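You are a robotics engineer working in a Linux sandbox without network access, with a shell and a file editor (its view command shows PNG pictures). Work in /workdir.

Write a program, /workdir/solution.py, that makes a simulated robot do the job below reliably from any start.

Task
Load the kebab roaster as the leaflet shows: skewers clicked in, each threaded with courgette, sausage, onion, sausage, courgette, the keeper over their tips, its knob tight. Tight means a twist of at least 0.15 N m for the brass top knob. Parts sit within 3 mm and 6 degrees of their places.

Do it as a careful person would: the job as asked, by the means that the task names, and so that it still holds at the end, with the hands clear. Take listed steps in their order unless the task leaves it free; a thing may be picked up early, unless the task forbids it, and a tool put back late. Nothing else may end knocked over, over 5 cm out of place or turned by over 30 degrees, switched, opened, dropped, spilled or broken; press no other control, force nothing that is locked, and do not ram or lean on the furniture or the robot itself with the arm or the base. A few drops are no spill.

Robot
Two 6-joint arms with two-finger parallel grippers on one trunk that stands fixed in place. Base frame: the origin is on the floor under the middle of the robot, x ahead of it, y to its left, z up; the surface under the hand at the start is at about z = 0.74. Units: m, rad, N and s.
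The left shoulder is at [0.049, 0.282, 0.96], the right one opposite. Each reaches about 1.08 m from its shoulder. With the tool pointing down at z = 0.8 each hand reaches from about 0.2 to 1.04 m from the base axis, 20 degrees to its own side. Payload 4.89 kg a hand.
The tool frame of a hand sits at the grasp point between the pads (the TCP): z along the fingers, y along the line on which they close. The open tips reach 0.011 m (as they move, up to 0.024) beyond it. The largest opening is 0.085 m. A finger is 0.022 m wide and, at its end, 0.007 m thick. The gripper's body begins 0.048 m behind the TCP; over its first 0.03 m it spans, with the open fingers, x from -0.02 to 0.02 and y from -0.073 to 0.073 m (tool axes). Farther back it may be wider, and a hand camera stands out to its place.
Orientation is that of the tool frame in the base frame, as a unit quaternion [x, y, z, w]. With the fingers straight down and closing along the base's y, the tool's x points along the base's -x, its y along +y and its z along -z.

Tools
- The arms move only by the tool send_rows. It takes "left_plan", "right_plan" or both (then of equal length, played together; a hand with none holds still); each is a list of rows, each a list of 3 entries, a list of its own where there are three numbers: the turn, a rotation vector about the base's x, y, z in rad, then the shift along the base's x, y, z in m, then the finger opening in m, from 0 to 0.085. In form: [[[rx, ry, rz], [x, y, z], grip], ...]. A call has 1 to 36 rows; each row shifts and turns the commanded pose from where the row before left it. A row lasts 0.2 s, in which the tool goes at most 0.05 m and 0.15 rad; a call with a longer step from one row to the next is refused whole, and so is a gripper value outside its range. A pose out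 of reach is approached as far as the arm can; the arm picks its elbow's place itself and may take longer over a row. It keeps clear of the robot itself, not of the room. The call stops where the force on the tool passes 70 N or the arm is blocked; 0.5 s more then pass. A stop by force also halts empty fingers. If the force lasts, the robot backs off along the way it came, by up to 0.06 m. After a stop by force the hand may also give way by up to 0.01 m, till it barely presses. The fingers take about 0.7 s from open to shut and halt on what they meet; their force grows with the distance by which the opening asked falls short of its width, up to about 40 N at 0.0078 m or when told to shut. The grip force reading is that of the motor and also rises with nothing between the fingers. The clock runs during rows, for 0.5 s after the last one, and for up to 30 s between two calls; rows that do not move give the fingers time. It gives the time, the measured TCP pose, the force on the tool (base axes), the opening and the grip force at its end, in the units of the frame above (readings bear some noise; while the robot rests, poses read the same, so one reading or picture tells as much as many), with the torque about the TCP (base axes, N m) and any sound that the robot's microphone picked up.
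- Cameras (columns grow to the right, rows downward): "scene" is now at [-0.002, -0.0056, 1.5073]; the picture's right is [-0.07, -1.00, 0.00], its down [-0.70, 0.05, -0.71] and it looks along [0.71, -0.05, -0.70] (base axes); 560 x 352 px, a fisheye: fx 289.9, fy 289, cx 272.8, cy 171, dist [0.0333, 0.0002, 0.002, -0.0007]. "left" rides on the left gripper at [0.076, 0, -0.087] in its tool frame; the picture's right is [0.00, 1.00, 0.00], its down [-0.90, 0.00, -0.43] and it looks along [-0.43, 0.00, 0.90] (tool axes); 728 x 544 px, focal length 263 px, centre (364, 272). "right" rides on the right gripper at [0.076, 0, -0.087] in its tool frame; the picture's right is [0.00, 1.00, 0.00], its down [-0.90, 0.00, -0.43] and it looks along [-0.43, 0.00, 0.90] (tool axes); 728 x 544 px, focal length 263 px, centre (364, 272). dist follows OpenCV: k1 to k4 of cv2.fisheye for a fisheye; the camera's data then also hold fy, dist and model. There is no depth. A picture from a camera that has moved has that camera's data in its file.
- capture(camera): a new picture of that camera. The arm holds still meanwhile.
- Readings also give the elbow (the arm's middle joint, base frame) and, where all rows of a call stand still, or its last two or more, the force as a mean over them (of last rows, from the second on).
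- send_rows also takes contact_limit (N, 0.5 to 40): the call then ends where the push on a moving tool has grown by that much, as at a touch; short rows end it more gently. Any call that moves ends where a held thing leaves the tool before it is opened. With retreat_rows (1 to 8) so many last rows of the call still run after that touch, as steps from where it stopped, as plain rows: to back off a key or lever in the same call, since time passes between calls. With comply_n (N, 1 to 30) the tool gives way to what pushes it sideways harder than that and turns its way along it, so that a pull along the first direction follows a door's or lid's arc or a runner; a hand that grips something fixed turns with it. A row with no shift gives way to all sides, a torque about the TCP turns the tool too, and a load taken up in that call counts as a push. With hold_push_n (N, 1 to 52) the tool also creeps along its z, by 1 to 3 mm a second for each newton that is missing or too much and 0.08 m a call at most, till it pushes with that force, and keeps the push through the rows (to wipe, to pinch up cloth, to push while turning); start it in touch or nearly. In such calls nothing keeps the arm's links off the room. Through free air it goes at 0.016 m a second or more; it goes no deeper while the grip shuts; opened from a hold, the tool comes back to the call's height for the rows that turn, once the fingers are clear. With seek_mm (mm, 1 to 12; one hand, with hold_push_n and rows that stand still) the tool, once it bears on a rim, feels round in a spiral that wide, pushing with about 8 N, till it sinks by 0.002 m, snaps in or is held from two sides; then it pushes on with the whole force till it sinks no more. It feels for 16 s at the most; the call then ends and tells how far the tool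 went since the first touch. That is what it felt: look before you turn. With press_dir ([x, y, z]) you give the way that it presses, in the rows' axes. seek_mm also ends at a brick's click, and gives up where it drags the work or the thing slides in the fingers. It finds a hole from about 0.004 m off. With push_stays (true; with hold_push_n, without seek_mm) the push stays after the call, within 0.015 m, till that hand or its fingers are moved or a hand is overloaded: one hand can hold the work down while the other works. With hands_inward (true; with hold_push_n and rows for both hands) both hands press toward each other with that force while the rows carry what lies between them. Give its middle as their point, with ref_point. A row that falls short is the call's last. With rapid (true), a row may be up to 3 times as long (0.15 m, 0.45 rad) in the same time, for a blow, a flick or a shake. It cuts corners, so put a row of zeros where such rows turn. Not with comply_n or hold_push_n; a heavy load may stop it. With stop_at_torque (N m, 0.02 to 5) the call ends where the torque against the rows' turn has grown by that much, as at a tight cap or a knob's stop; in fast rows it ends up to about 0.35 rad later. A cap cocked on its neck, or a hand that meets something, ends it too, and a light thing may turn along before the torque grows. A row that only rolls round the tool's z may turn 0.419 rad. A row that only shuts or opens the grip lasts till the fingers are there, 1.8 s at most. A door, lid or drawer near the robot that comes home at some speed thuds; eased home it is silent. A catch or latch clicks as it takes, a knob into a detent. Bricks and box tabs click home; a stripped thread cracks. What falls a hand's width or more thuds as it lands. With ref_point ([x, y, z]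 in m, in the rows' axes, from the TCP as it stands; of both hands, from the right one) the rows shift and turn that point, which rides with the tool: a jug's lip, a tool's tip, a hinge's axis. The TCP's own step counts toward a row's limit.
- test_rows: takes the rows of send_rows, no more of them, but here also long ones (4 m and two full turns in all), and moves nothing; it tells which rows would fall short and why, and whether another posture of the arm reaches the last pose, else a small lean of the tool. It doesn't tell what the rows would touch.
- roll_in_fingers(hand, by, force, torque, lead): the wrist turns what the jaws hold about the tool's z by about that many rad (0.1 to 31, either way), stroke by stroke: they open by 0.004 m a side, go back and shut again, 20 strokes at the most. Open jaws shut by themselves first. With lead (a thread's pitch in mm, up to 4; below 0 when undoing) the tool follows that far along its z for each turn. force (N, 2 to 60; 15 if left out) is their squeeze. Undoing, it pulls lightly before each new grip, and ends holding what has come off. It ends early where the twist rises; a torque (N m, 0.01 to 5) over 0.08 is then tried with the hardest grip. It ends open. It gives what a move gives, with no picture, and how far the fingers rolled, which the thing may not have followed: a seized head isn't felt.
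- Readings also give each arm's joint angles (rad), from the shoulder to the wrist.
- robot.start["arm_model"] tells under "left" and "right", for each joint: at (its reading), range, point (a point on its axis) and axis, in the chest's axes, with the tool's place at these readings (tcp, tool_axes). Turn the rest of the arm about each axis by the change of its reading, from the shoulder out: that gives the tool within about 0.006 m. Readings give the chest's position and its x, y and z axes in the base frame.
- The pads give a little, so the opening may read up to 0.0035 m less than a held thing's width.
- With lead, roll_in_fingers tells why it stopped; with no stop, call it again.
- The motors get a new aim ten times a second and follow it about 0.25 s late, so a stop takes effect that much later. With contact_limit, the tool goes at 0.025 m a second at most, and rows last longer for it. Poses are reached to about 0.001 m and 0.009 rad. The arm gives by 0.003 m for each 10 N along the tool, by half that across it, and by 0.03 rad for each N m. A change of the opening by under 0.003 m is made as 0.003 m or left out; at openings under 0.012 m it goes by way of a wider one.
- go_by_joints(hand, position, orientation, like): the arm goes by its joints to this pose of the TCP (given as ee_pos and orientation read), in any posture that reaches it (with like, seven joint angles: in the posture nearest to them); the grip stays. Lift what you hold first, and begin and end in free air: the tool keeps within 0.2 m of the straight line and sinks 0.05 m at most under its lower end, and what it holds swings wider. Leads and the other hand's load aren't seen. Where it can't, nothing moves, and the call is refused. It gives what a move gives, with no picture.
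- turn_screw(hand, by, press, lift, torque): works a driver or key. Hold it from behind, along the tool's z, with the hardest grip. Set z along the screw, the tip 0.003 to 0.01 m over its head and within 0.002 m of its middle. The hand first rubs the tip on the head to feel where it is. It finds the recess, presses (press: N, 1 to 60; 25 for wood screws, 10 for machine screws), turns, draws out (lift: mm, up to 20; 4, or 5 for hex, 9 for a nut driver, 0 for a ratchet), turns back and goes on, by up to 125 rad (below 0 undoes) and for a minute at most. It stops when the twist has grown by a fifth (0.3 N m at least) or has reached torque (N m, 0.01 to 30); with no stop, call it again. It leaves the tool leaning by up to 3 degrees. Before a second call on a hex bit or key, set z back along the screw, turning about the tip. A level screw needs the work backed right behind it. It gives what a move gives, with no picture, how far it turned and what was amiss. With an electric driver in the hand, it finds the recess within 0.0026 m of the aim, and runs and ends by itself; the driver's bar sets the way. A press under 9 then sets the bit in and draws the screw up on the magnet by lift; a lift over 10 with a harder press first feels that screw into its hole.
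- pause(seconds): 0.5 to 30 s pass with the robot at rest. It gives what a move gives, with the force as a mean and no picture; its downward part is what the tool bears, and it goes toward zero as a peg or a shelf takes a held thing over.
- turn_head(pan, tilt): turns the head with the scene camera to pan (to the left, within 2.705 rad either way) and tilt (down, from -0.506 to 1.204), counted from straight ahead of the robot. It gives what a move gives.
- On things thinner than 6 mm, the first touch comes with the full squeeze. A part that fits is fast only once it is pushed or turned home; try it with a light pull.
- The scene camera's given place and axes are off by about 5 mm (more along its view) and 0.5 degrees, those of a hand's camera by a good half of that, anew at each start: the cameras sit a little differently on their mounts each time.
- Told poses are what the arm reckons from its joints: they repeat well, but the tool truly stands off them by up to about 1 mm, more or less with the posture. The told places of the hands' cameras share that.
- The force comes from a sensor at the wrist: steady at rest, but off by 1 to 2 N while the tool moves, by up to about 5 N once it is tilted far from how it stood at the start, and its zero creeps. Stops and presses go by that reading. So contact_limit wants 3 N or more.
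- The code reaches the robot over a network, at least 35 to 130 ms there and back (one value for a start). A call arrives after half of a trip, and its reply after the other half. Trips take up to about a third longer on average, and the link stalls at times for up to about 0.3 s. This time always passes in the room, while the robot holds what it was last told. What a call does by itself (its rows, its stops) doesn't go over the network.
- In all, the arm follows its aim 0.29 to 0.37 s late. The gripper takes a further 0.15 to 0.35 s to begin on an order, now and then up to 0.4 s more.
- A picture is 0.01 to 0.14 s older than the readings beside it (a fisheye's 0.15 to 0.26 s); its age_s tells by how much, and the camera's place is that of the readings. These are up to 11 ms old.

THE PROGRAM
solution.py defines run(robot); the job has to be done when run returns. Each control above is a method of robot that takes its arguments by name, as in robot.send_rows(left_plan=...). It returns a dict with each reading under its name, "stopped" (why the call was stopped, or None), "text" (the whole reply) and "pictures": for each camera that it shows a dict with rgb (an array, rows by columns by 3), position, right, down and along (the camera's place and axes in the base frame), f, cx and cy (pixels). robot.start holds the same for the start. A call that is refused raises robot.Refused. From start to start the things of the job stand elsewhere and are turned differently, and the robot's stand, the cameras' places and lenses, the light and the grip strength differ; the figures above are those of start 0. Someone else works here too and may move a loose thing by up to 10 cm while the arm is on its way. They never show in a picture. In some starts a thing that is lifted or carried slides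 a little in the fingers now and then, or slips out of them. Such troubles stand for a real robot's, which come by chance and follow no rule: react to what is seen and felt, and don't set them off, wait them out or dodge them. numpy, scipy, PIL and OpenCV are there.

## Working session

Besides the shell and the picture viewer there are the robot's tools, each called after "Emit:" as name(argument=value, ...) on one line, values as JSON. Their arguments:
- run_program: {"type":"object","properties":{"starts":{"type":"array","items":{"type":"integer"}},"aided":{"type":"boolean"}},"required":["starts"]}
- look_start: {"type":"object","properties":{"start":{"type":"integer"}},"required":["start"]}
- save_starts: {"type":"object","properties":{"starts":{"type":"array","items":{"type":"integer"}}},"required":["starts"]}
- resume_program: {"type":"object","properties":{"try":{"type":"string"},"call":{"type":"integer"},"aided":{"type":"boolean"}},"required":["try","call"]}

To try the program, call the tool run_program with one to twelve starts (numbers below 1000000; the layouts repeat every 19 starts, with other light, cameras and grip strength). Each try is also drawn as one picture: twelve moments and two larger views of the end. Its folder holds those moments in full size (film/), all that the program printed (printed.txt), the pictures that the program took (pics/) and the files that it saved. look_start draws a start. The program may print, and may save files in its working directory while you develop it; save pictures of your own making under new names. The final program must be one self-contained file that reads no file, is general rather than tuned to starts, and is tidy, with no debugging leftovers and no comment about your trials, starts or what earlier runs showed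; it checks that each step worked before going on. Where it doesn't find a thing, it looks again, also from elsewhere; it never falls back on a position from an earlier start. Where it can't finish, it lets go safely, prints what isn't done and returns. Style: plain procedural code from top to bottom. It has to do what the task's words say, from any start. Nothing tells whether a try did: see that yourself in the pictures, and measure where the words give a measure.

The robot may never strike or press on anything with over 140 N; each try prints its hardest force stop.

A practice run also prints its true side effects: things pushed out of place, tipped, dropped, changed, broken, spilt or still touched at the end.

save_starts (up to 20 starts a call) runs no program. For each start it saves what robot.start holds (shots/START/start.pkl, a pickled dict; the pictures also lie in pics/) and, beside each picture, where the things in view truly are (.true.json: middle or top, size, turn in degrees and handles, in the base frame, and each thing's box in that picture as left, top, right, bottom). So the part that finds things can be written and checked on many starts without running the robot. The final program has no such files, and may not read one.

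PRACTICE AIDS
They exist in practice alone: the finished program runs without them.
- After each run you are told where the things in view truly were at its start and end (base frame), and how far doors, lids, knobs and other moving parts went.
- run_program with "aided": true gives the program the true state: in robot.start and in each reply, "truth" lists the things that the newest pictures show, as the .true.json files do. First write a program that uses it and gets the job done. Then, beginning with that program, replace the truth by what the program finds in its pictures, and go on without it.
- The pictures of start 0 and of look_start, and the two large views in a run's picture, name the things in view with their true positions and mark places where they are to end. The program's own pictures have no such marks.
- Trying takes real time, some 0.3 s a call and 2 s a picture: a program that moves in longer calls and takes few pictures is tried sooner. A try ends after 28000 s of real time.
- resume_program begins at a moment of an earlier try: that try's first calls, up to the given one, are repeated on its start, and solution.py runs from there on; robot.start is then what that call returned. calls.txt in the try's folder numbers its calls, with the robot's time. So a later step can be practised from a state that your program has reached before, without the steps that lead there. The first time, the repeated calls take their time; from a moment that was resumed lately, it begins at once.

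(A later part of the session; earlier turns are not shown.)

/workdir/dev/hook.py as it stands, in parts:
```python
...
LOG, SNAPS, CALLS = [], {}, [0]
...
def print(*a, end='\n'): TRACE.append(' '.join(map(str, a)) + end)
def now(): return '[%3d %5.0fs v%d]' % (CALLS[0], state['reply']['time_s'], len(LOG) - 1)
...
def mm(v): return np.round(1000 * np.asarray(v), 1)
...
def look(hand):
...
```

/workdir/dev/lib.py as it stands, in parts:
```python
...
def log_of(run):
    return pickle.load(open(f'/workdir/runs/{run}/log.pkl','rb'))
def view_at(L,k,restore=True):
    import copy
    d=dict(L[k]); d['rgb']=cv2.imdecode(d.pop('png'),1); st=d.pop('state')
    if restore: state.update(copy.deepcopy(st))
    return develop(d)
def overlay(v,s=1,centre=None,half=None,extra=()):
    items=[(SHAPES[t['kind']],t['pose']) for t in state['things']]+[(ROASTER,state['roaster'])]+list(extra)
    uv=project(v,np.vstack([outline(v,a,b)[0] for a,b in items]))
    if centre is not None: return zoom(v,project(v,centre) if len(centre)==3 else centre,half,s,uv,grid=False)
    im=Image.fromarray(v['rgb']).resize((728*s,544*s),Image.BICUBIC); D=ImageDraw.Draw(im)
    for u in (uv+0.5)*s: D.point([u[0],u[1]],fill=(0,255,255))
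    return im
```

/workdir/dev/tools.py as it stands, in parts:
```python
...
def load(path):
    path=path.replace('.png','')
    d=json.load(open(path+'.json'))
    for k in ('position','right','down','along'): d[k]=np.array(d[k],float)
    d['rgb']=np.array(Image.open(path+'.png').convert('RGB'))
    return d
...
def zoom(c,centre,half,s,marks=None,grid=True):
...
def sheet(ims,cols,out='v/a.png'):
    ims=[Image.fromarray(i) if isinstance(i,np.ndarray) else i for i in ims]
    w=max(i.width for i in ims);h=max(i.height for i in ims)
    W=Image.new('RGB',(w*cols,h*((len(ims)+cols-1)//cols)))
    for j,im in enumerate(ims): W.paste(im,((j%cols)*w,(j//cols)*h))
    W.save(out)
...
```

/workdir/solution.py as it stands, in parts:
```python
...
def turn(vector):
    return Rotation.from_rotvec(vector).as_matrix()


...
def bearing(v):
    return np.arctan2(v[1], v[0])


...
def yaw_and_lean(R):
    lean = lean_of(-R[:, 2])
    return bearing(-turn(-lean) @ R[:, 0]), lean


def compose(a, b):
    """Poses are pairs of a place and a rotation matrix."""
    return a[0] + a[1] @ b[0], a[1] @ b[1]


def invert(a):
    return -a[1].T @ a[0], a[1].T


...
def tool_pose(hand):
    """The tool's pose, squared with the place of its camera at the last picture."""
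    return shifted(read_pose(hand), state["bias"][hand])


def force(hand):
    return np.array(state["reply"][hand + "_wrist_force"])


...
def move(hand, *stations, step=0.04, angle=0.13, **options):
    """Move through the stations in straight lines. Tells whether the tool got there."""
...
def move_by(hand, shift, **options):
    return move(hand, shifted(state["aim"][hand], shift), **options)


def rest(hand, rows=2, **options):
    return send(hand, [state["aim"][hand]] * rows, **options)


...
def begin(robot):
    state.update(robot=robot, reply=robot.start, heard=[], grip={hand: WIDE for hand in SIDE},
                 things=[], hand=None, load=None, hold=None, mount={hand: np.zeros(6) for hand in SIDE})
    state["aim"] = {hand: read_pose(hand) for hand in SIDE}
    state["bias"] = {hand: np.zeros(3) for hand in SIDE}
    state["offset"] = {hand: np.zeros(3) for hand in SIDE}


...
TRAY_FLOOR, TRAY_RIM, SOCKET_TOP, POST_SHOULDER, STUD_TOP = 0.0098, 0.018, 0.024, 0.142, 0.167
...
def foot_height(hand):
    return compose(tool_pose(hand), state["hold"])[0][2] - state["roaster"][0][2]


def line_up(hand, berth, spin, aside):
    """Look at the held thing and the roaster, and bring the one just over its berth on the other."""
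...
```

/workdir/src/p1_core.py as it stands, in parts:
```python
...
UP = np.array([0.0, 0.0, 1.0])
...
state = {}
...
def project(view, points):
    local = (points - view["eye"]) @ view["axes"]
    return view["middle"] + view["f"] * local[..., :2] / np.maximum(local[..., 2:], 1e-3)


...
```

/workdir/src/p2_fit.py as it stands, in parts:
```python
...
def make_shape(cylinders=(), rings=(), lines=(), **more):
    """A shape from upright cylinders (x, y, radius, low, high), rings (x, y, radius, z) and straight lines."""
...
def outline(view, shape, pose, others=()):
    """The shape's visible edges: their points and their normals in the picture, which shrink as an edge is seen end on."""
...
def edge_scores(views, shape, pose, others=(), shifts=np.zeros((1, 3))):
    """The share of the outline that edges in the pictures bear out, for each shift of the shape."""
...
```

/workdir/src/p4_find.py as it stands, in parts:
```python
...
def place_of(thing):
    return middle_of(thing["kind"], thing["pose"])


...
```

```bash
cd /workdir && cat runs/012_start0/trace.txt | cut -c1-260
```

```text
[503   919s v-1] CARRY keeper 1 cpu 1
[503   919s v-1]  pick left (0.8437 0.2715 0.7809 yaw 3 lean 8) tilt 0 play 0.02
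[511   930s v1]  held open 0.0204 grip 39.6 F [ 0.6 -0.4  0.8]
[514   936s v2]    load edge 0.61 slid [-0.5 -0.1 -0.3] turned [1.  0.1 8.3] | roaster 0.70 [-0.1 -0.3]
[517   939s v3]    load edge 0.62 slid [ 0. -0.  0.] turned [ 0.1 -0.1  0. ] | roaster 0.74 [-0.  -0.3]
[521   946s v3]  lowered (0.7776 -0.0703 0.9228 yaw 9 lean 7) foot 0.1421 F [ 1.  -0.6  1.5]
[525   950s v4]  in place keeper True 0.61
[525   950s v4] CARRY knob 1 cpu 4
[533   969s v7]  inspected knob [ 0.6471 -0.1269  0.7672] tilt 0
[533   969s v7]  pick right (0.6471 -0.1269 0.7826 yaw -0 lean 0) tilt 0 play 0.02
[541   982s v9]  held open 0.0297 grip 39.6 F [ 1.   0.4 -1.5]
[544   986s v10]    load edge 0.48 slid [ 0.7  0.  -0.8] turned [ 0.1  1.5 -0. ] | roaster 0.85 [0.1 0.3]
   [549] send_rows {'contact_limit': 4} stopped in row 9 (right hand): the force on the tool changed by as much as was asked; the commanded pose now lies on the row's lin []  z 0.9494 F [0.9, 0.4, -2.5]
[549   992s v10]  lowered (0.7813 -0.0703 0.9494 yaw 1 lean 1) foot 0.1668 F [ 0.9  0.4 -2.5]
   [550] roll_in_fingers {'hand': 'right', 'by': 31, 'force': 20, 'torque': 0.25, 'lead': 1.0} the grip shut on nothing []  z 0.9468 F [1.2, 0.4, -1.0]
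  time_s: 1014.6
left_ee_pos: [0.4197, 0.4715, 1.0601]
left_orientation: [0.0, 1.0, -0.002, 0.001]
left_wrist_force: [0.3, -0.5, 0.4]
left_mean force: [0.29, -0.42, 0.26]
left_torque: [0.07, 0.01, 0.0]
left_opening: 0.0315
left_grip_force: 0.0
left_joint angles: [-0.524, -0.363, 0.0, 2.075, 1.714, 1.567, -0.524]
left_elbow: [-0.0669, 0.3389, 1.3572]
right_ee_pos: [0.7818, -0.0708, 0.9468]
right_orientation: [-0.348, 0.938, -0.001, 0.009]
right_wrist_force: [1.2, 0.4, -1.0]
right_mean force: [1.21, 0.25, -1.03]
right_torque: [-0.05, 0.18, 0.0]
right_opening: 0.0
right_grip_force: 32.2
right_joint angles: [0.283, 0.787, 0.0, 0.972, 1.777, 1.573, -0.428]
right_elbow: [0.347, -0.329, 1.26]
chest position: [0.0, 0.0001, 0.9601]
chest axes: [[1.0, 0.0, 0.0], [0.0, 1.0, 0.0], [0.0, 0.0, 1.0]]
head pan, tilt: [0.0, 0.78]
fingers rolled: 2.443
strokes: 2
stopped: the grip shut on nothing 0.16423541229481153
   [551] roll_in_fingers {'hand': 'right', 'by': 31, 'force': 20, 'torque': 0.25, 'lead': 1.0} the jaws are shut, and hold nothing []  z 0.9468 F [1.2, 0.2, -0.8]
  time_s: 1016.8
left_ee_pos: [0.4197, 0.4715, 1.0601]
left_orientation: [0.0, 1.0, -0.002, 0.001]
left_wrist_force: [0.5, -0.5, 0.3]
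left_mean force: [0.29, -0.44, 0.26]
left_torque: [0.06, 0.05, 0.0]
left_opening: 0.0315
left_grip_force: 0.0
left_joint angles: [-0.524, -0.363, 0.0, 2.075, 1.714, 1.567, -0.524]
left_elbow: [-0.0669, 0.3389, 1.3572]
right_ee_pos: [0.7818, -0.0708, 0.9468]
right_orientation: [-0.348, 0.938, -0.001, 0.009]
right_wrist_force: [1.2, 0.2, -0.8]
right_mean force: [1.19, 0.22, -1.04]
right_torque: [-0.02, 0.2, 0.0]
right_opening: 0.0
right_grip_force: 32.4
right_joint angles: [0.283, 0.787, 0.0, 0.972, 1.777, 1.573, -0.428]
right_elbow: [0.347, -0.329, 1.26]
chest position: [0.0, 0.0001, 0.9601]
chest axes: [[1.0, 0.0, 0.0], [0.0, 1.0, 0.0], [0.0, 0.0, 1.0]]
head pan, tilt: [0.0, 0.78]
fingers rolled: 0.0
strokes: 0
stopped: the jaws are shut, and hold nothing 0.16423541229481153
   [552] roll_in_fingers {'hand': 'right', 'by': 31, 'force': 20, 'torque': 0.25, 'lead': 1.0} the jaws are shut, and hold nothing []  z 0.9468 F [1.3, 0.2, -1.1]
  time_s: 1019.0
left_ee_pos: [0.4197, 0.4715, 1.0601]
left_orientation: [0.0, 1.0, -0.002, 0.001]
left_wrist_force: [0.2, -0.3, 0.3]
left_mean force: [0.3, -0.45, 0.23]
left_torque: [0.04, 0.01, 0.0]
left_opening: 0.0315
left_grip_force: 0.0
left_joint angles: [-0.524, -0.363, 0.0, 2.075, 1.714, 1.567, -0.524]
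left_elbow: [-0.0669, 0.3389, 1.3572]
right_ee_pos: [0.7818, -0.0708, 0.9468]
right_orientation: [-0.348, 0.938, -0.001, 0.009]
right_wrist_force: [1.3, 0.2, -1.1]
right_mean force: [1.18, 0.23, -1.06]
right_torque: [-0.02, 0.21, 0.01]
right_opening: 0.0
right_grip_force: 32.4
right_joint angles: [0.283, 0.787, 0.0, 0.972, 1.777, 1.573, -0.428]
right_elbow: [0.347, -0.329, 1.26]
chest position: [0.0, 0.0001, 0.9601]
chest axes: [[1.0, 0.0, 0.0], [0.0, 1.0, 0.0], [0.0, 0.0, 1.0]]
head pan, tilt: [0.0, 0.78]
fingers rolled: 0.0
strokes: 0
stopped: the jaws are shut, and hold nothing 0.16423541229481153
   [553] roll_in_fingers {'hand': 'right', 'by': 31, 'force': 20, 'torque': 0.25, 'lead': 1.0} the jaws are shut, and hold nothing []  z 0.9468 F [1.3, 0.2, -1.1]
  time_s: 1021.2
left_ee_pos: [0.4197, 0.4715, 1.0601]
left_orientation: [0.0, 1.0, -0.002, 0.001]
left_wrist_force: [0.2, -0.4, 0.1]
left_mean force: [0.3, -0.45, 0.25]
left_torque: [0.05, 0.0, 0.01]
left_opening: 0.0315
left_grip_force: 0.0
left_joint angles: [-0.524, -0.363, 0.0, 2.075, 1.714, 1.567, -0.524]
left_elbow: [-0.0669, 0.3389, 1.3572]
right_ee_pos: [0.7818, -0.0708, 0.9468]
right_orientation: [-0.348, 0.938, -0.001, 0.009]
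right_wrist_force: [1.3, 0.2, -1.1]
right_mean force: [1.19, 0.27, -1.08]
right_torque: [-0.02, 0.21, 0.0]
right_opening: 0.0
right_grip_force: 31.9
right_joint angles: [0.283, 0.787, 0.0, 0.972, 1.777, 1.573, -0.428]
right_elbow: [0.347, -0.329, 1.26]
chest position: [0.0, 0.0001, 0.9601]
chest axes: [[1.0, 0.0, 0.0], [0.0, 1.0, 0.0], [0.0, 0.0, 1.0]]
head pan, tilt: [0.0, 0.78]
fingers rolled: 0.0
strokes: 0
stopped: the jaws are shut, and hold nothing 0.16423541229481153
   [554] roll_in_fingers {'hand': 'right', 'by': 31, 'force': 20, 'torque': 0.25, 'lead': 1.0} the jaws are shut, and hold nothing []  z 0.9468 F [1.1, 0.4, -1.0]
  time_s: 1023.6
left_ee_pos: [0.4197, 0.4715, 1.0601]
left_orientation: [0.0, 1.0, -0.002, 0.001]
left_wrist_force: [0.3, -0.3, 0.2]
left_mean force: [0.29, -0.43, 0.21]
left_torque: [0.04, 0.02, 0.01]
left_opening: 0.0315
left_grip_force: 0.0
left_joint angles: [-0.524, -0.363, 0.0, 2.075, 1.714, 1.567, -0.524]
left_elbow: [-0.0669, 0.3389, 1.3572]
right_ee_pos: [0.7818, -0.0708, 0.9468]
right_orientation: [-0.348, 0.938, -0.001, 0.009]
right_wrist_force: [1.1, 0.4, -1.0]
right_mean force: [1.17, 0.3, -1.03]
right_torque: [-0.04, 0.18, 0.0]
right_opening: 0.0
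right_grip_force: 32.1
right_joint angles: [0.283, 0.787, 0.0, 0.972, 1.777, 1.573, -0.428]
right_elbow: [0.347, -0.329, 1.26]
chest position: [0.0, 0.0001, 0.9601]
chest axes: [[1.0, 0.0, 0.0], [0.0, 1.0, 0.0], [0.0, 0.0, 1.0]]
head pan, tilt: [0.0, 0.78]
fingers rolled: 0.0
strokes: 0
stopped: the jaws are shut, and hold nothing 0.16423541229481153
   [555] roll_in_fingers {'hand': 'right', 'by': 31, 'force': 20, 'torque': 0.25, 'lead': 1.0} the jaws are shut, and hold nothing []  z 0.9468 F [0.9, 0.1, -1.1]
  time_s: 1025.8
left_ee_pos: [0.4197, 0.4715, 1.0601]
left_orientation: [0.0, 1.0, -0.002, 0.001]
left_wrist_force: [0.2, -0.4, 0.3]
left_mean force: [0.26, -0.43, 0.19]
left_torque: [0.05, 0.0, 0.0]
left_opening: 0.0315
left_grip_force: 0.1
left_joint angles: [-0.524, -0.363, 0.0, 2.075, 1.714, 1.567, -0.524]
left_elbow: [-0.0669, 0.3389, 1.3572]
right_ee_pos: [0.7818, -0.0708, 0.9468]
right_orientation: [-0.348, 0.938, -0.001, 0.009]
right_wrist_force: [0.9, 0.1, -1.1]
right_mean force: [1.13, 0.33, -1.01]
right_torque: [0.0, 0.15, 0.0]
right_opening: 0.0
right_grip_force: 32.3
right_joint angles: [0.283, 0.787, 0.0, 0.972, 1.777, 1.573, -0.428]
right_elbow: [0.347, -0.329, 1.26]
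chest position: [0.0, 0.0001, 0.9601]
chest axes: [[1.0, 0.0, 0.0], [0.0, 1.0, 0.0], [0.0, 0.0, 1.0]]
head pan, tilt: [0.0, 0.78]
fingers rolled: 0.0
strokes: 0
stopped: the jaws are shut, and hold nothing 0.16423541229481153
Trying again: the knob did not come tight.
[555  1026s v10] RECOVER
[563  1040s v13]   found [] missing {'knob': 1}
[569  1064s v16]   found [('knob', [0.818, -0.062, 0.776], 61)] missing {}
[569  1064s v16] CARRY knob 1 cpu 47
[575  1098s v19]  inspected knob [ 0.8176 -0.0612  0.7754] tilt 61
Trying again: no knob can be gripped.
[575  1098s v19] RECOVER
[582  1122s v22]   found [] missing {}
[582  1122s v22] CARRY knob 1 cpu 61
Trying again: no knob can be gripped.
[582  1122s v22] RECOVER
y", line 1021, in view_from
    travel(hand, pose, WIDE)
    ~~~~~~^^^^^^^^^^^^^^^^^^
  File "solution.py", line 1009, in travel
    if not move(hand, *way, over, over, end, end):
           ~~~~^^^^^^^^^^^^^^^^^^^^^^^^^^^^^^^^^^
  File "solution.py", line 223, in move
    return send(hand, poses[1:], **options)
  File "solution.py", line 212, in send
    if not take_reply(hand, state["robot"].send_rows(**{hand + "_plan": steps[first:first + 36]}, **options)):
                            ~~~~~~~~~~~~~~~~~~~~~~~~^^^^^^^^^^^^^^^^^^^^^^^^^^^^^^^^^^^^^^^^^^^^^^^^^^^^^^^^
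  File "solution.py", line 1430, in call
    if state.get('reply') and state['reply']['time_s'] > T_MAX or LAST.get('mishaps', 0) > MISHAPS: raise SystemError('dev limit')
                                                                                                    ^^^^^^^^^^^^^^^^^^^^^^^^^^^^^^
SystemError: dev limit

[583  1122s v22] END cpu 74
```

View /workdir/runs/012_start0/film.png

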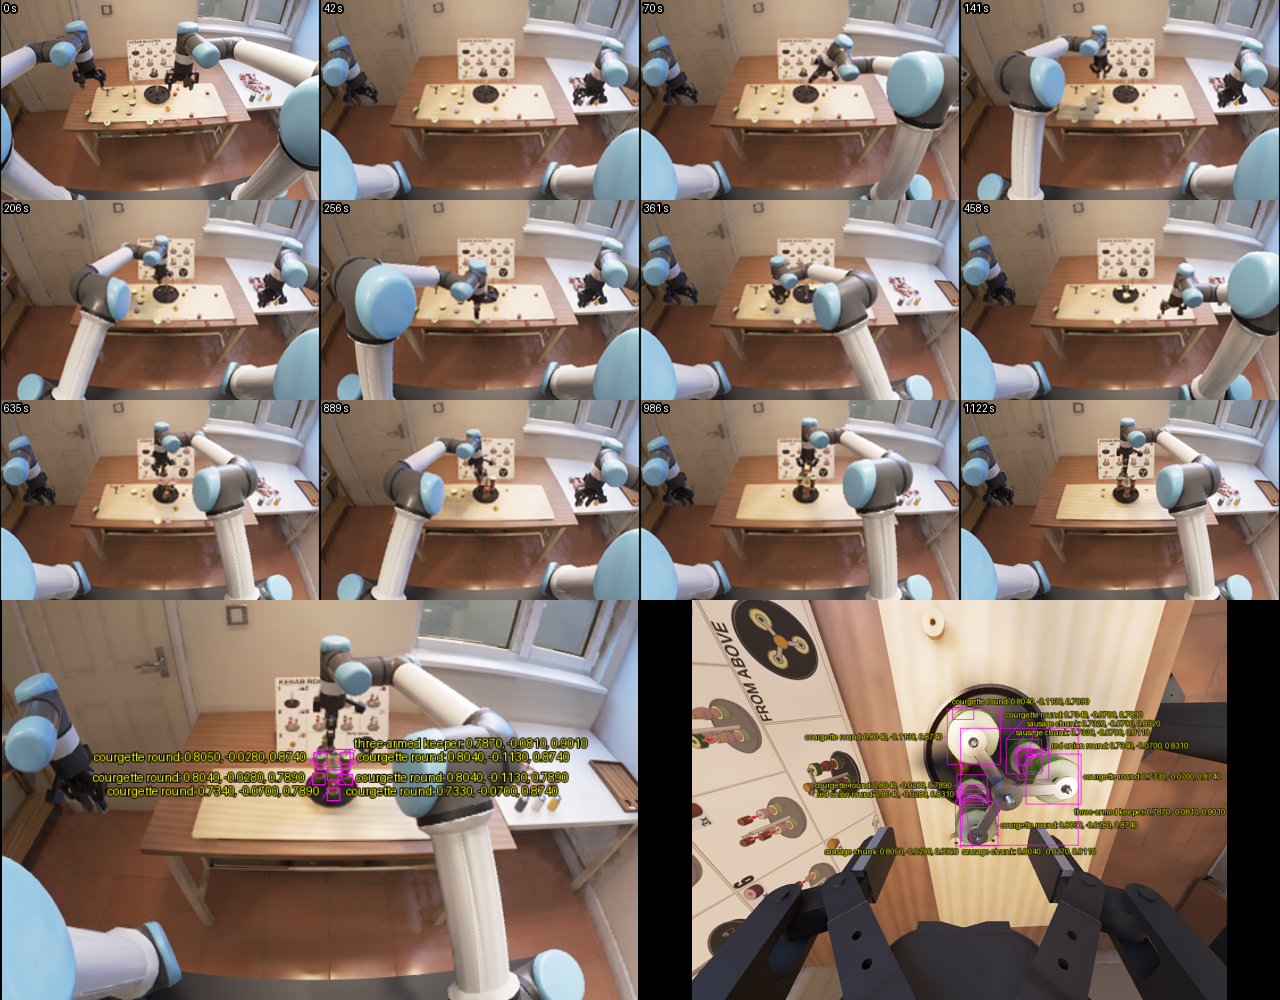

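```bash
cd /workdir && cat dev/lib.py && sed -n 545,556p runs/012_start0/calls.txt | cut -c1-300; ls runs/012_start0 runs/012_start0/film
```

```text
import sys, pickle, glob, json, time
sys.path.insert(0,'/workdir/dev')
from tools import zoom, sheet
from PIL import Image, ImageDraw
for _f in sorted(glob.glob('/workdir/src/p*.py')): exec(compile(open(_f).read(),_f,'exec'))
np.set_printoptions(precision=4, suppress=True, linewidth=200)
def views_of(run):
    L,keep=pickle.load(open(f'/workdir/runs/{run}/log.pkl','rb'))
    out=[]
    for d in L:
        d=dict(d); d['rgb']=cv2.imdecode(d.pop('png'),1); out.append(develop(d))
    return out,keep
def truth(i):
    T={}
    for c in ['scene','left','right']:
        for t in json.load(open(f'/workdir/shots/{i%19}/pics/000_{c}.true.json'))['things']: T[(t['name'],tuple(t['centre']))]=t
    return list(T.values())
ROUGH={0:(0.7804,-0.07),1:(.694,-.024),2:(.734,.08),3:(.682,-.116),4:(.826,-.06),8:(.742,.068),13:(.79,-.108),14:(.786,.072),17:(.73,.088)}
def draw(view, items, centre=None, half=60, s=5):
    P=[outline(view,sh,po)[0] for sh,po in items]
    uv=project(view,np.vstack(P)) if P else np.zeros((0,2))
    if centre is None: centre=project(view,items[0][1][0])
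    return zoom(view,centre,half,s,uv,grid=False)
def dim_step(make, d, items, reach=1.5, free=None):
    """items: (view, pose). one Gauss-Newton step on the dimensions d"""
    global in_sight, behind
    d=np.array(d,float); free=range(len(d)) if free is None else free
    sh=make(d); alts=[]
    for k in free:
        for e in (1e-7,-1e-7):
            y=d.copy(); y[k]+=e; a=make(y)
            if len(a['points'])==len(sh['points']) and len(a['flanks'])==len(sh['flanks']): break
        alts.append((a,e))
    T=[]; a0,b0=in_sight,behind
    for v,pose in items:
        P,N=outline(v,sh,pose)
        if not len(P): continue
        in_sight=lambda v,p:np.ones(len(p),bool); behind=lambda v,p,*a:np.zeros(len(p),bool)
        A=outline(v,sh,pose)[0]; idx=np.array([np.abs(A-p).sum(1).argmin() for p in P])
        D=[(outline(v,a,pose)[0][idx]-P)/e for a,e in alts]
        in_sight,behind=a0,b0
        o,w,g=edge_terms(v,P,N,reach)
        T.append((np.stack([(x*g).sum(1) for x in D],1),o,w))
    J,o,w=map(np.concatenate,zip(*T))
    st=robust_step(J,o,w,np.zeros(J.shape[1]),np.full(J.shape[1],0.002),reach)
    d[list(free)]+=st
    return d, np.sqrt(np.average(np.minimum(o**2,1),weights=w))
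def calibrated(i):
    cal=pickle.load(open('/workdir/dev/cal.pkl','rb'))
    V=views_of(f'008_start{i}')[0]
    return [mounted(v,cal[i,v['hand']][0]) for v in V], cal[i,'left'][1]
SETS=(1,2,3,4,8,13,14,17)
def rect(v,C,z=0.752,half=(0.3,0.56),cell=0.0016):
    g=plan_grid(C,half,cell,z)[::-1,::-1]
    im=sample(v['rgb'],project(v,g)); im[~in_sight(v,g.reshape(-1,3)).reshape(g.shape[:2])]=0
    return im
def log_of(run):
    return pickle.load(open(f'/workdir/runs/{run}/log.pkl','rb'))
def view_at(L,k,restore=True):
    import copy
    d=dict(L[k]); d['rgb']=cv2.imdecode(d.pop('png'),1); st=d.pop('state')
    if restore: state.update(copy.deepcopy(st))
    return develop(d)
def overlay(v,s=1,centre=None,half=None,extra=()):
    items=[(SHAPES[t['kind']],t['pose']) for t in state['things']]+[(ROASTER,state['roaster'])]+list(extra)
    uv=project(v,np.vstack([outline(v,a,b)[0] for a,b in items]))
    if centre is not None: return zoom(v,project(v,centre) if len(centre)==3 else centre,half,s,uv,grid=False)
    im=Image.fromarray(v['rgb']).resize((728*s,544*s),Image.BICUBIC); D=ImageDraw.Draw(im)
    for u in (uv+0.5)*s: D.point([u[0],u[1]],fill=(0,255,255))
    return im
545 987.3 s send_rows
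546 988.2 s send_rows
547 989.1 s send_rows
548 990.0 s send_rows
549 992.5 s send_rows
550 1014.6 s roll_in_fingers
551 1016.8 s roll_in_fingers
552 1019.0 s roll_in_fingers
553 1021.2 s roll_in_fingers
554 1023.6 s roll_in_fingers
555 1025.8 s roll_in_fingers
556 1027.3 s send_rows
runs/012_start0:
calls.txt
film
film.png
log.pkl
pics
printed.txt
solution.py
trace.txt

runs/012_start0/film:
00_0s.png
01_42s.png
02_70s.png
03_141s.png
04_206s.png
05_256s.png
06_361s.png
07_458s.png
08_635s.png
09_889s.png
10_986s.png
11_1122s.png
```

```bash
cd /workdir && cat > dev/t30.py <<'E'
exec(open('/workdir/dev/lib.py').read())
L,S=log_of('012_start0')
ims=[]
for k in (4,5,6,7,9,10):
    v=view_at(L,k)
    kn=[t for t in state['things'] if t['kind']=='knob'][0]
    c=place_of(kn) if k>4 else state['roaster'][0]+0.15*UP
    if k==10: c=state['roaster'][0]+0.178*UP
    ims.append(zoom(v,project(v,c),60,4,np.zeros((0,2)),grid=False))
sheet(ims,3)
E
python3 dev/t30.py; cat dev/tools.py | head -40
```

```text
import numpy as np, json, cv2
from PIL import Image, ImageDraw
np.set_printoptions(precision=4, suppress=True, linewidth=200)
def load(path):
    path=path.replace('.png','')
    d=json.load(open(path+'.json'))
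    for k in ('position','right','down','along'): d[k]=np.array(d[k],float)
    d['rgb']=np.array(Image.open(path+'.png').convert('RGB'))
    return d
def proj(c,P):
    P=np.asarray(P,float)-c['position']; z=P@c['along']
    return np.stack([c['cx']+c['f']*(P@c['right'])/z, c['cy']+c['f']*(P@c['down'])/z],-1)
def ray(c,uv):
    uv=np.asarray(uv,float)
    d=c['along']+((uv[...,0:1]-c['cx'])/c['f'])*c['right']+((uv[...,1:2]-c['cy'])/c['f'])*c['down']
    return d/np.linalg.norm(d,axis=-1,keepdims=True)
def onz(c,uv,z):
    d=ray(c,uv); return c['position']+d*((z-c['position'][2])/d[...,2:3])
def tri(obs):
    A=np.zeros((3,3));b=np.zeros(3)
    for c,uv in obs:
        d=ray(c,uv);M=np.eye(3)-np.outer(d,d);A+=M;b+=M@c['position']
    P=np.linalg.solve(A,b)
    return P,[np.round(proj(c,P)-uv,1) for c,uv in obs]
def zoom(c,centre,half,s,marks=None,grid=True):
    u,v=int(centre[0]),int(centre[1])
    im=Image.fromarray(c['rgb']).crop((u-half,v-half,u+half,v+half)).resize((2*half*s,2*half*s),Image.BICUBIC)
    D=ImageDraw.Draw(im)
    if grid:
        for k in range(((u-half)//10+1)*10,u+half,10): D.line([((k+.5-u+half)*s,0),((k+.5-u+half)*s,6)],fill=(255,0,0)); D.text(((k-u+half)*s-8,7),str(k),fill=(255,0,0))
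        for k in range(((v-half)//10+1)*10,v+half,10): D.line([(0,(k+.5-v+half)*s),(6,(k+.5-v+half)*s)],fill=(255,0,0)); D.text((8,(k-v+half)*s-3),str(k),fill=(255,0,0))
    if marks is not None:
        for m in np.reshape(marks,(-1,2)):
            x,y=(m[0]+.5-u+half)*s,(m[1]+.5-v+half)*s; D.ellipse([x-1,y-1,x+1,y+1],fill=(0,255,255))
    return im
def sheet(ims,cols,out='v/a.png'):
    ims=[Image.fromarray(i) if isinstance(i,np.ndarray) else i for i in ims]
    w=max(i.width for i in ims);h=max(i.height for i in ims)
    W=Image.new('RGB',(w*cols,h*((len(ims)+cols-1)//cols)))
    for j,im in enumerate(ims): W.paste(im,((j%cols)*w,(j//cols)*h))
```

View /workdir/v/a.png

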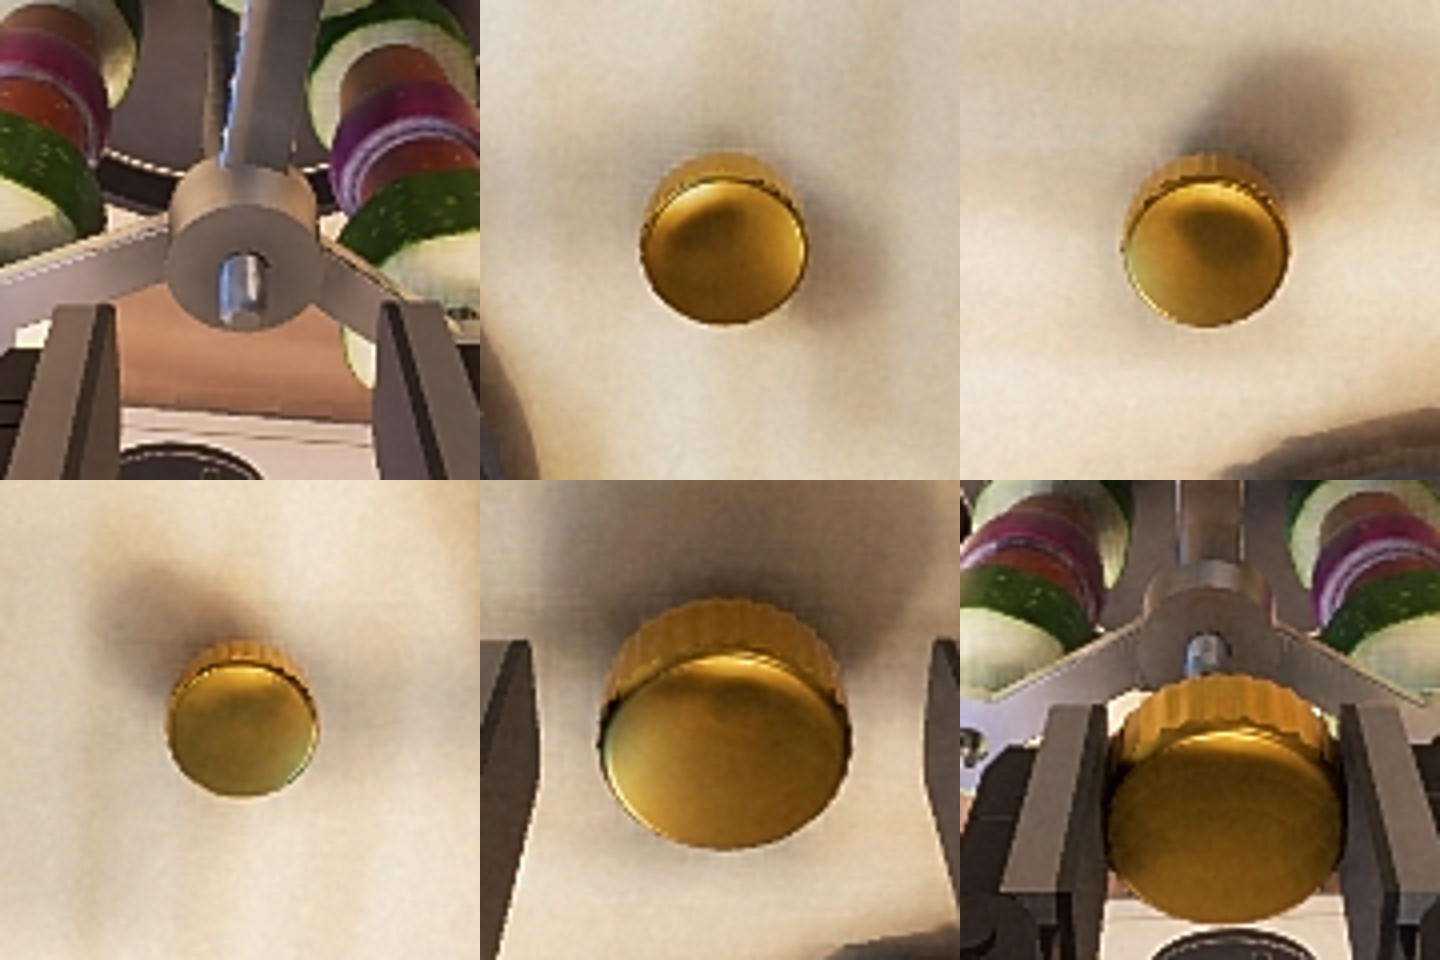

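```bash
cd /workdir && cat > dev/exp.py <<'E'
"""exp.py RUN VIEW file : resume at the capture of a logged view and run experiment()"""
import sys, glob, pickle, base64
src=''.join(open(f).read() for f in sorted(glob.glob('/workdir/src/p*.py')))
hook=open('/workdir/dev/hook.py').read()
L,S=pickle.load(open(f'/workdir/runs/{sys.argv[1]}/log.pkl','rb')); d=L[int(sys.argv[2])]
src+=hook+'\n'+open(sys.argv[3]).read()+'''
def _run(robot):
    call, saved = pickle.loads(base64.b64decode(%r))
    begin(robot); state.update(saved); CALLS[0] = call
    experiment()
'''%base64.b64encode(pickle.dumps((d['call'],d['state'])))
open('/workdir/solution.py','w').write(src); compile(src,'s','exec'); print('resume at call',d['call'])
E
cat > dev/e1.py <<'E'
def show(tag, hand='right'):
    r=state['reply']
    print(now(), tag, 'foot %.4f'%foot_height(hand), 'xy', mm(compose(tool_pose(hand), state['hold'])[0]-state['roaster'][0])[:2], 'F', r.get(hand+'_mean force', r[hand+'_wrist_force']), 'T', r[hand+'_torque'], 'open', r[hand+'_opening'], 'yaw %.0f'%np.degrees(yaw_and_lean(tool_pose(hand)[1])[0]), [l for l in r['text'].splitlines() if not l.startswith(('left_','right_','chest','head','time'))])
def experiment():
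    hand='right'
    berth=dict(kind='knob', place=np.zeros(3), entry=STUD_TOP, caught=STUD_TOP+0.003, seat=STUD_TOP-0.005)
    spin=(np.zeros(3), turn(bearing((invert(state['roaster'])[1]@compose(tool_pose(hand),state['hold'])[1])[:,0])*UP))
    line_up(hand, berth, spin, np.zeros(3)); line_up(hand, berth, spin, np.zeros(3))
    rest(hand,3); show('hover'); f0=force(hand)[2]
    move_by(hand,(STUD_TOP+0.003-foot_height(hand))*UP, step=0.003); rest(hand,3); show('near'); look(hand)
    for k in range(14):
        move_by(hand,-0.001*UP); rest(hand,3); show('down')
        if force(hand)[2]-f0>6: break
    look(hand)
    for k in range(4):
        move(hand,(state['aim'][hand][0], turn(-0.5*UP)@state['aim'][hand][1])); rest(hand,3); show('turn')
    look(hand)
    for k in range(6):
        move_by(hand,0.001*UP); rest(hand,3); show('up')
        if force(hand)[2]-f0<-5: break
    look(hand)
E
python3 dev/exp.py 012_start0 10 dev/e1.py
```

```text
resume at call 544
```

Emit:
resume_program(try="012_start0", call=544)

```text
start 0: the program ran to its end; ended at 1025 s after 37 calls; force stops 0; side effects: roaster knob is still touched; picture: runs/013_start0/film.png
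truly, at the start (base frame, m): courgette round middle [0.567, 0.232, 0.759], turned -58.0 degrees; courgette round middle [0.64, 0.368, 0.759], turned 99.0 degrees; courgette round middle [0.563, -0.014, 0.757], turned 167.0 degrees; sausage chunk middle [0.78, -0.421, 0.764], turned 170.0 degrees; sausage chunk middle [0.78, -0.19, 0.764], turned 25.0 degrees; sausage chunk middle [0.56, -0.177, 0.757], turned 179.0 degrees; red onion round middle [0.867, -0.278, 0.76], turned -85.0 degrees; red onion round middle [0.565, -0.076, 0.756], turned 161.0 degrees; red onion round middle [0.634, 0.11, 0.76], turned 172.0 degrees; sausage chunk middle [0.592, -0.263, 0.764], turned -119.0 degrees; sausage chunk middle [0.544, -0.304, 0.753], turned 82.0 degrees; sausage chunk middle [0.56, -0.491, 0.757], turned -168.0 degrees; courgette round middle [0.801, 0.142, 0.762], turned 9.0 degrees; courgette round middle [0.666, 0.199, 0.762], turned 88.0 degrees; courgette round middle [0.713, 0.091, 0.762], turned 128.0 degrees; three-armed keeper middle [0.854, 0.261, 0.759], turned 33.0 degrees
truly, at the end (base frame, m): courgette round middle [0.804, -0.111, 0.789], turned -34.0 degrees; courgette round middle [0.805, -0.028, 0.874], turned -96.0 degrees; courgette round middle [0.805, -0.112, 0.874], turned 136.0 degrees; sausage chunk middle [0.804, -0.029, 0.811], turned -150.0 degrees; sausage chunk middle [0.804, -0.111, 0.852], turned -111.0 degrees; sausage chunk middle [0.733, -0.07, 0.811], turned -174.0 degrees; red onion round middle [0.804, -0.029, 0.831], turned -31.0 degrees; red onion round middle [0.734, -0.07, 0.831], turned 166.0 degrees; red onion round middle [0.805, -0.112, 0.831], turned 124.0 degrees; sausage chunk middle [0.805, -0.112, 0.811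], turned -164.0 degrees; sausage chunk middle [0.732, -0.07, 0.852], turned 150.0 degrees; sausage chunk middle [0.805, -0.028, 0.852], turned -123.0 degrees; courgette round middle [0.734, -0.07, 0.874], turned -51.0 degrees; courgette round middle [0.734, -0.07, 0.789], turned 87.0 degrees; courgette round middle [0.805, -0.029, 0.789], turned 179.0 degrees; three-armed keeper middle [0.787, -0.081, 0.901], turned 30.0 degrees
[581  1024s v5] END cpu 2
```

```bash
cd /workdir && cat runs/013_start0/trace.txt | cut -c1-260
```

```text
[545   986s v0]    load edge 0.48 slid [ 0.6  0.1 -0.8] turned [ 0.3  1.9 -0. ] | roaster 0.84 [0.1 0.1]
[548   988s v1]    load edge 0.48 slid [ 0.4  0.  -0.6] turned [ 0.2  0.6 -0. ] | roaster 0.82 [0.2 0.1]
[551   992s v1] hover foot 0.1792 xy [0.  0.4] F [0.83, 0.57, -2.18] T [-0.08, 0.18, -0.03] open 0.0297 yaw 1 ["right joints allow a turn about the tool's z of: [2.793, -3.316]"]
[553   995s v1] near foot 0.1701 xy [0.1 0.5] F [0.84, 0.36, -2.14] T [-0.04, 0.1, -0.01] open 0.0297 yaw 1 ["right joints allow a turn about the tool's z of: [2.793, -3.316]"]
[556   997s v2] down foot 0.1689 xy [ 0.1 -0.2] F [0.81, 0.38, -2.04] T [-0.04, 0.09, 0.0] open 0.0297 yaw 1 ["right joints allow a turn about the tool's z of: [2.793, -3.316]"]
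[558   999s v2] down foot 0.1681 xy [ 0.2 -0.1] F [0.88, 0.24, -0.31] T [-0.03, 0.17, -0.01] open 0.0297 yaw 1 ["right joints allow a turn about the tool's z of: [2.793, -3.316]"]
[560  1002s v2] down foot 0.1681 xy [ 0.2 -0.1] F [0.89, 0.28, 1.43] T [-0.01, 0.13, 0.0] open 0.0297 yaw 1 ["right joints allow a turn about the tool's z of: [2.793, -3.316]"]
[562  1004s v2] down foot 0.1679 xy [ 0.4 -0.2] F [0.87, 0.12, 2.99] T [-0.03, 0.16, -0.01] open 0.0297 yaw 1 ["right joints allow a turn about the tool's z of: [2.793, -3.316]"]
[564  1006s v2] down foot 0.1674 xy [ 0.8 -0.6] F [1.23, -0.26, 4.4] T [-0.01, 0.16, 0.0] open 0.0291 yaw 1 ["right joints allow a turn about the tool's z of: [2.793, -3.316]"]
[566  1008s v2] down foot 0.1673 xy [ 0.7 -0.5] F [2.77, -1.71, 4.93] T [-0.09, 0.12, 0.01] open 0.0291 yaw 1 ["right joints allow a turn about the tool's z of: [2.793, -3.316]"]
[569  1011s v3] turn foot 0.1625 xy [-2.   0.9] F [-2.83, 0.8, -2.42] T [-0.1, 0.26, 0.01] open 0.0291 yaw -28 ["right joints allow a turn about the tool's z of: [2.269, -3.84]"]
[571  1014s v3] turn foot 0.1624 xy [-1.2  1.5] F [-4.19, 0.17, -2.95] T [-0.08, 0.36, 0.01] open 0.0291 yaw -56 ["right joints allow a turn about the tool's z of: [1.745, -4.189]"]
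[573  1017s v3] turn foot 0.1623 xy [-0.4  1.9] F [-1.51, 3.05, -5.01] T [0.04, 0.36, 0.0] open 0.0291 yaw -85 ["right joints allow a turn about the tool's z of: [1.222, -4.712]"]
[575  1020s v3] turn foot 0.1622 xy [0.6 1.6] F [-1.84, 2.61, -4.39] T [0.13, 0.39, 0.02] open 0.0291 yaw -114 ["right joints allow a turn about the tool's z of: [0.698, -5.236]"]
[578  1022s v4] up foot 0.1624 xy [1.3 1.9] F [-1.65, 2.71, -6.08] T [0.12, 0.36, 0.02] open 0.0291 yaw -114 ["right joints allow a turn about the tool's z of: [0.698, -5.236]"]
[580  1024s v4] up foot 0.1626 xy [1.6 1.7] F [-1.39, 2.89, -7.85] T [0.08, 0.34, 0.02] open 0.0291 yaw -114 ["right joints allow a turn about the tool's z of: [0.698, -5.236]"]
[581  1024s v5] END cpu 2
```

```bash
cd /workdir && cat > dev/t31.py <<'E'
exec(open('/workdir/dev/lib.py').read())
L,S=log_of('012_start0')
V=[view_at(L,k) for k in (5,6,7,8,9)]
kn=[t for t in state['things'] if t['kind']=='knob'][0]
print(kn['pose'], state['board'][0])
ims=[overlay(v,4,place_of(kn),50) for v in V[2:]]
V2=[view_at(L,k) for k in (17,18,19,20)]
kn=[t for t in state['things'] if t['kind']=='knob'][0]
ims+=[zoom(v,project(v,place_of(kn)),33,6,None,grid=False) for v in V2[:3]]
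L,S=log_of('013_start0')
for k in (2,3,5):
    v=view_at(L,k); ims.append(overlay(v,4,state['roaster'][0]+0.17*UP,50))
sheet(ims,3)
E
python3 dev/t31.py
```

```text
(array([ 0.646 , -0.1269,  0.7512]), array([[ 1.    ,  0.0005,  0.0021],
       [-0.0005,  1.    ,  0.0015],
       [-0.0021, -0.0015,  1.    ]])) [ 0.735  -0.0698  0.7517]
```

View /workdir/v/a.png

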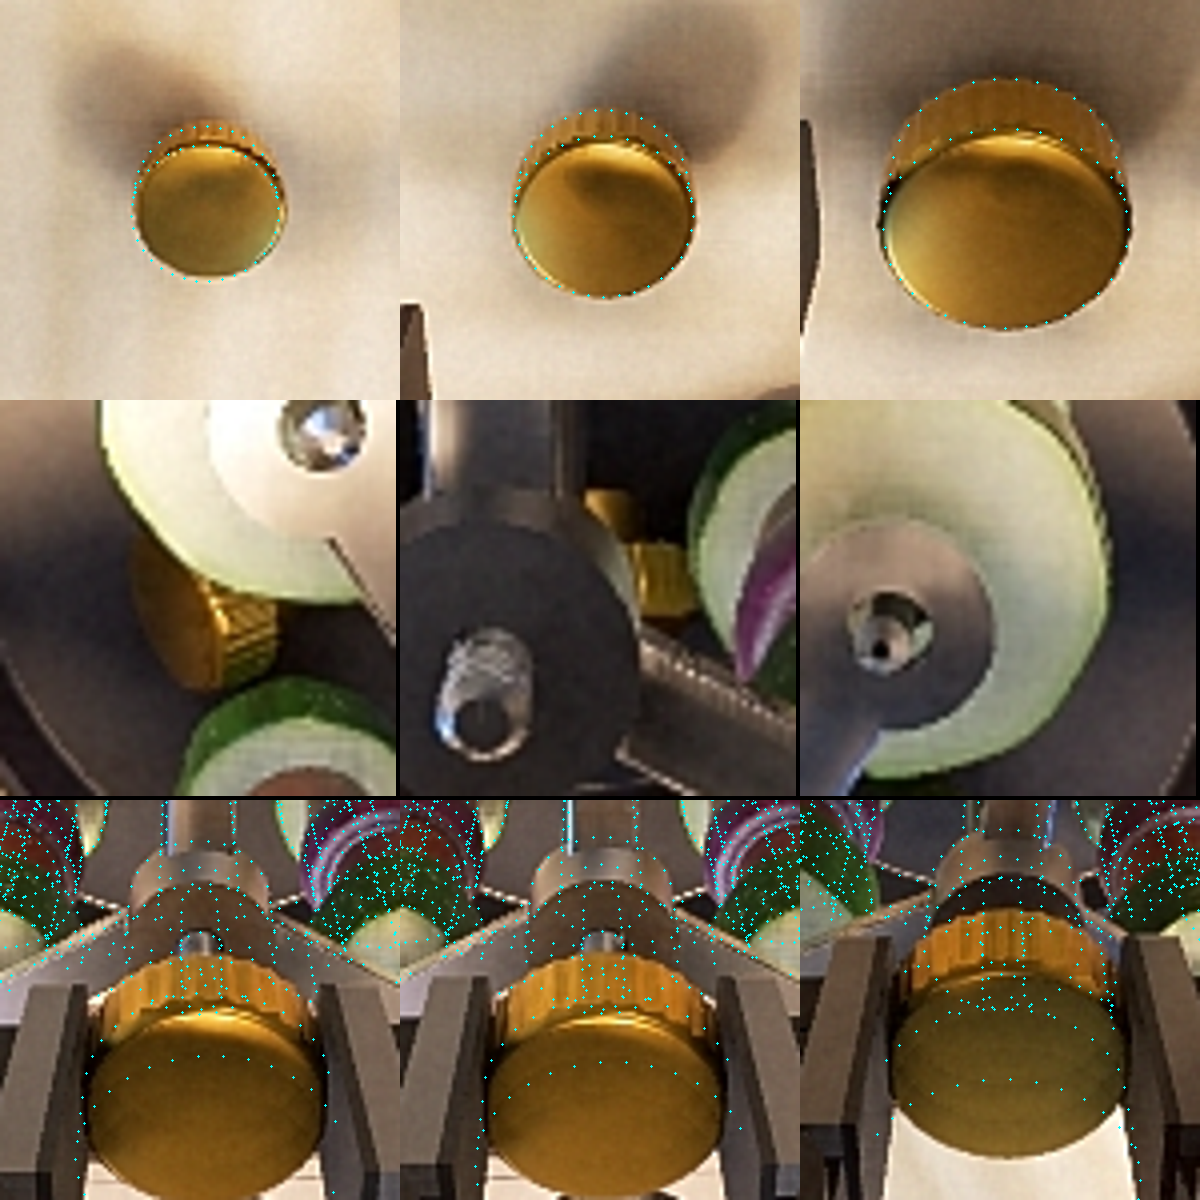

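```bash
cd /workdir && cat > dev/t32.py <<'E'
exec(open('/workdir/dev/lib.py').read())
L,S=log_of('012_start0')
V=[view_at(L,k) for k in (5,6,7,8,9)]
kn=[t for t in state['things'] if t['kind']=='knob'][0]
z=state['board'][0][2]
from scipy.optimize import minimize
def sh(d): return make_shape([(0,0,0.0082,0,0.008),(0,0,d[0],d[1],d[2])])
def cost(d):
    pose=(np.array([d[3],d[4],z]),np.eye(3)); s=sh(d); tot=0
    return -edge_scores(V,s,pose)[0]
best=[]
for r in (0.014,0.0145,0.015):
  for hi in (0.019,0.021,0.023):
    d=np.array([r,0.010,hi,*kn['pose'][0][:2]])
    res=minimize(lambda x:cost(d+x*1e-3),np.zeros(5),method='Nelder-Mead',options=dict(initial_simplex=np.vstack([np.zeros(5),0.5*np.eye(5)]),xatol=0.02,fatol=1e-4))
    best.append((res.fun,d+res.x*1e-3)); print('%.3f'%res.fun,(1000*(d+res.x*1e-3)).round(2))
d=min(best,key=lambda b:b[0])[1]
pose=(np.array([d[3],d[4],z]),np.eye(3))
ims=[zoom(v,project(v,pose[0]+0.016*UP),h,int(300/h),project(v,outline(v,sh(d),pose)[0]),grid=False) for v,h in zip(V[2:],(25,30,42))]
ims+=[zoom(v,project(v,pose[0]+0.016*UP),h,int(300/h),None,grid=False) for v,h in zip(V[2:],(25,30,42))]
sheet(ims,3)
E
python3 dev/t32.py
```

```text
-0.622 [  14.97    9.01   19.5   647.1  -126.88]
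-0.622 [  14.72    9.29   20.49  646.86 -127.09]
-0.623 [  14.99    9.32   19.51  647.05 -126.84]
-0.623 [  15.03    9.66   19.29  647.1  -126.86]
-0.622 [  14.72    9.31   20.42  646.91 -127.14]
-0.615 [  14.71   10.3    20.83  646.56 -127.03]
-0.623 [  15.01    9.38   19.34  647.09 -126.83]
-0.621 [  14.72    9.41   20.18  646.95 -127.03]
-0.622 [  14.71    9.24   20.57  646.78 -127.11]
```

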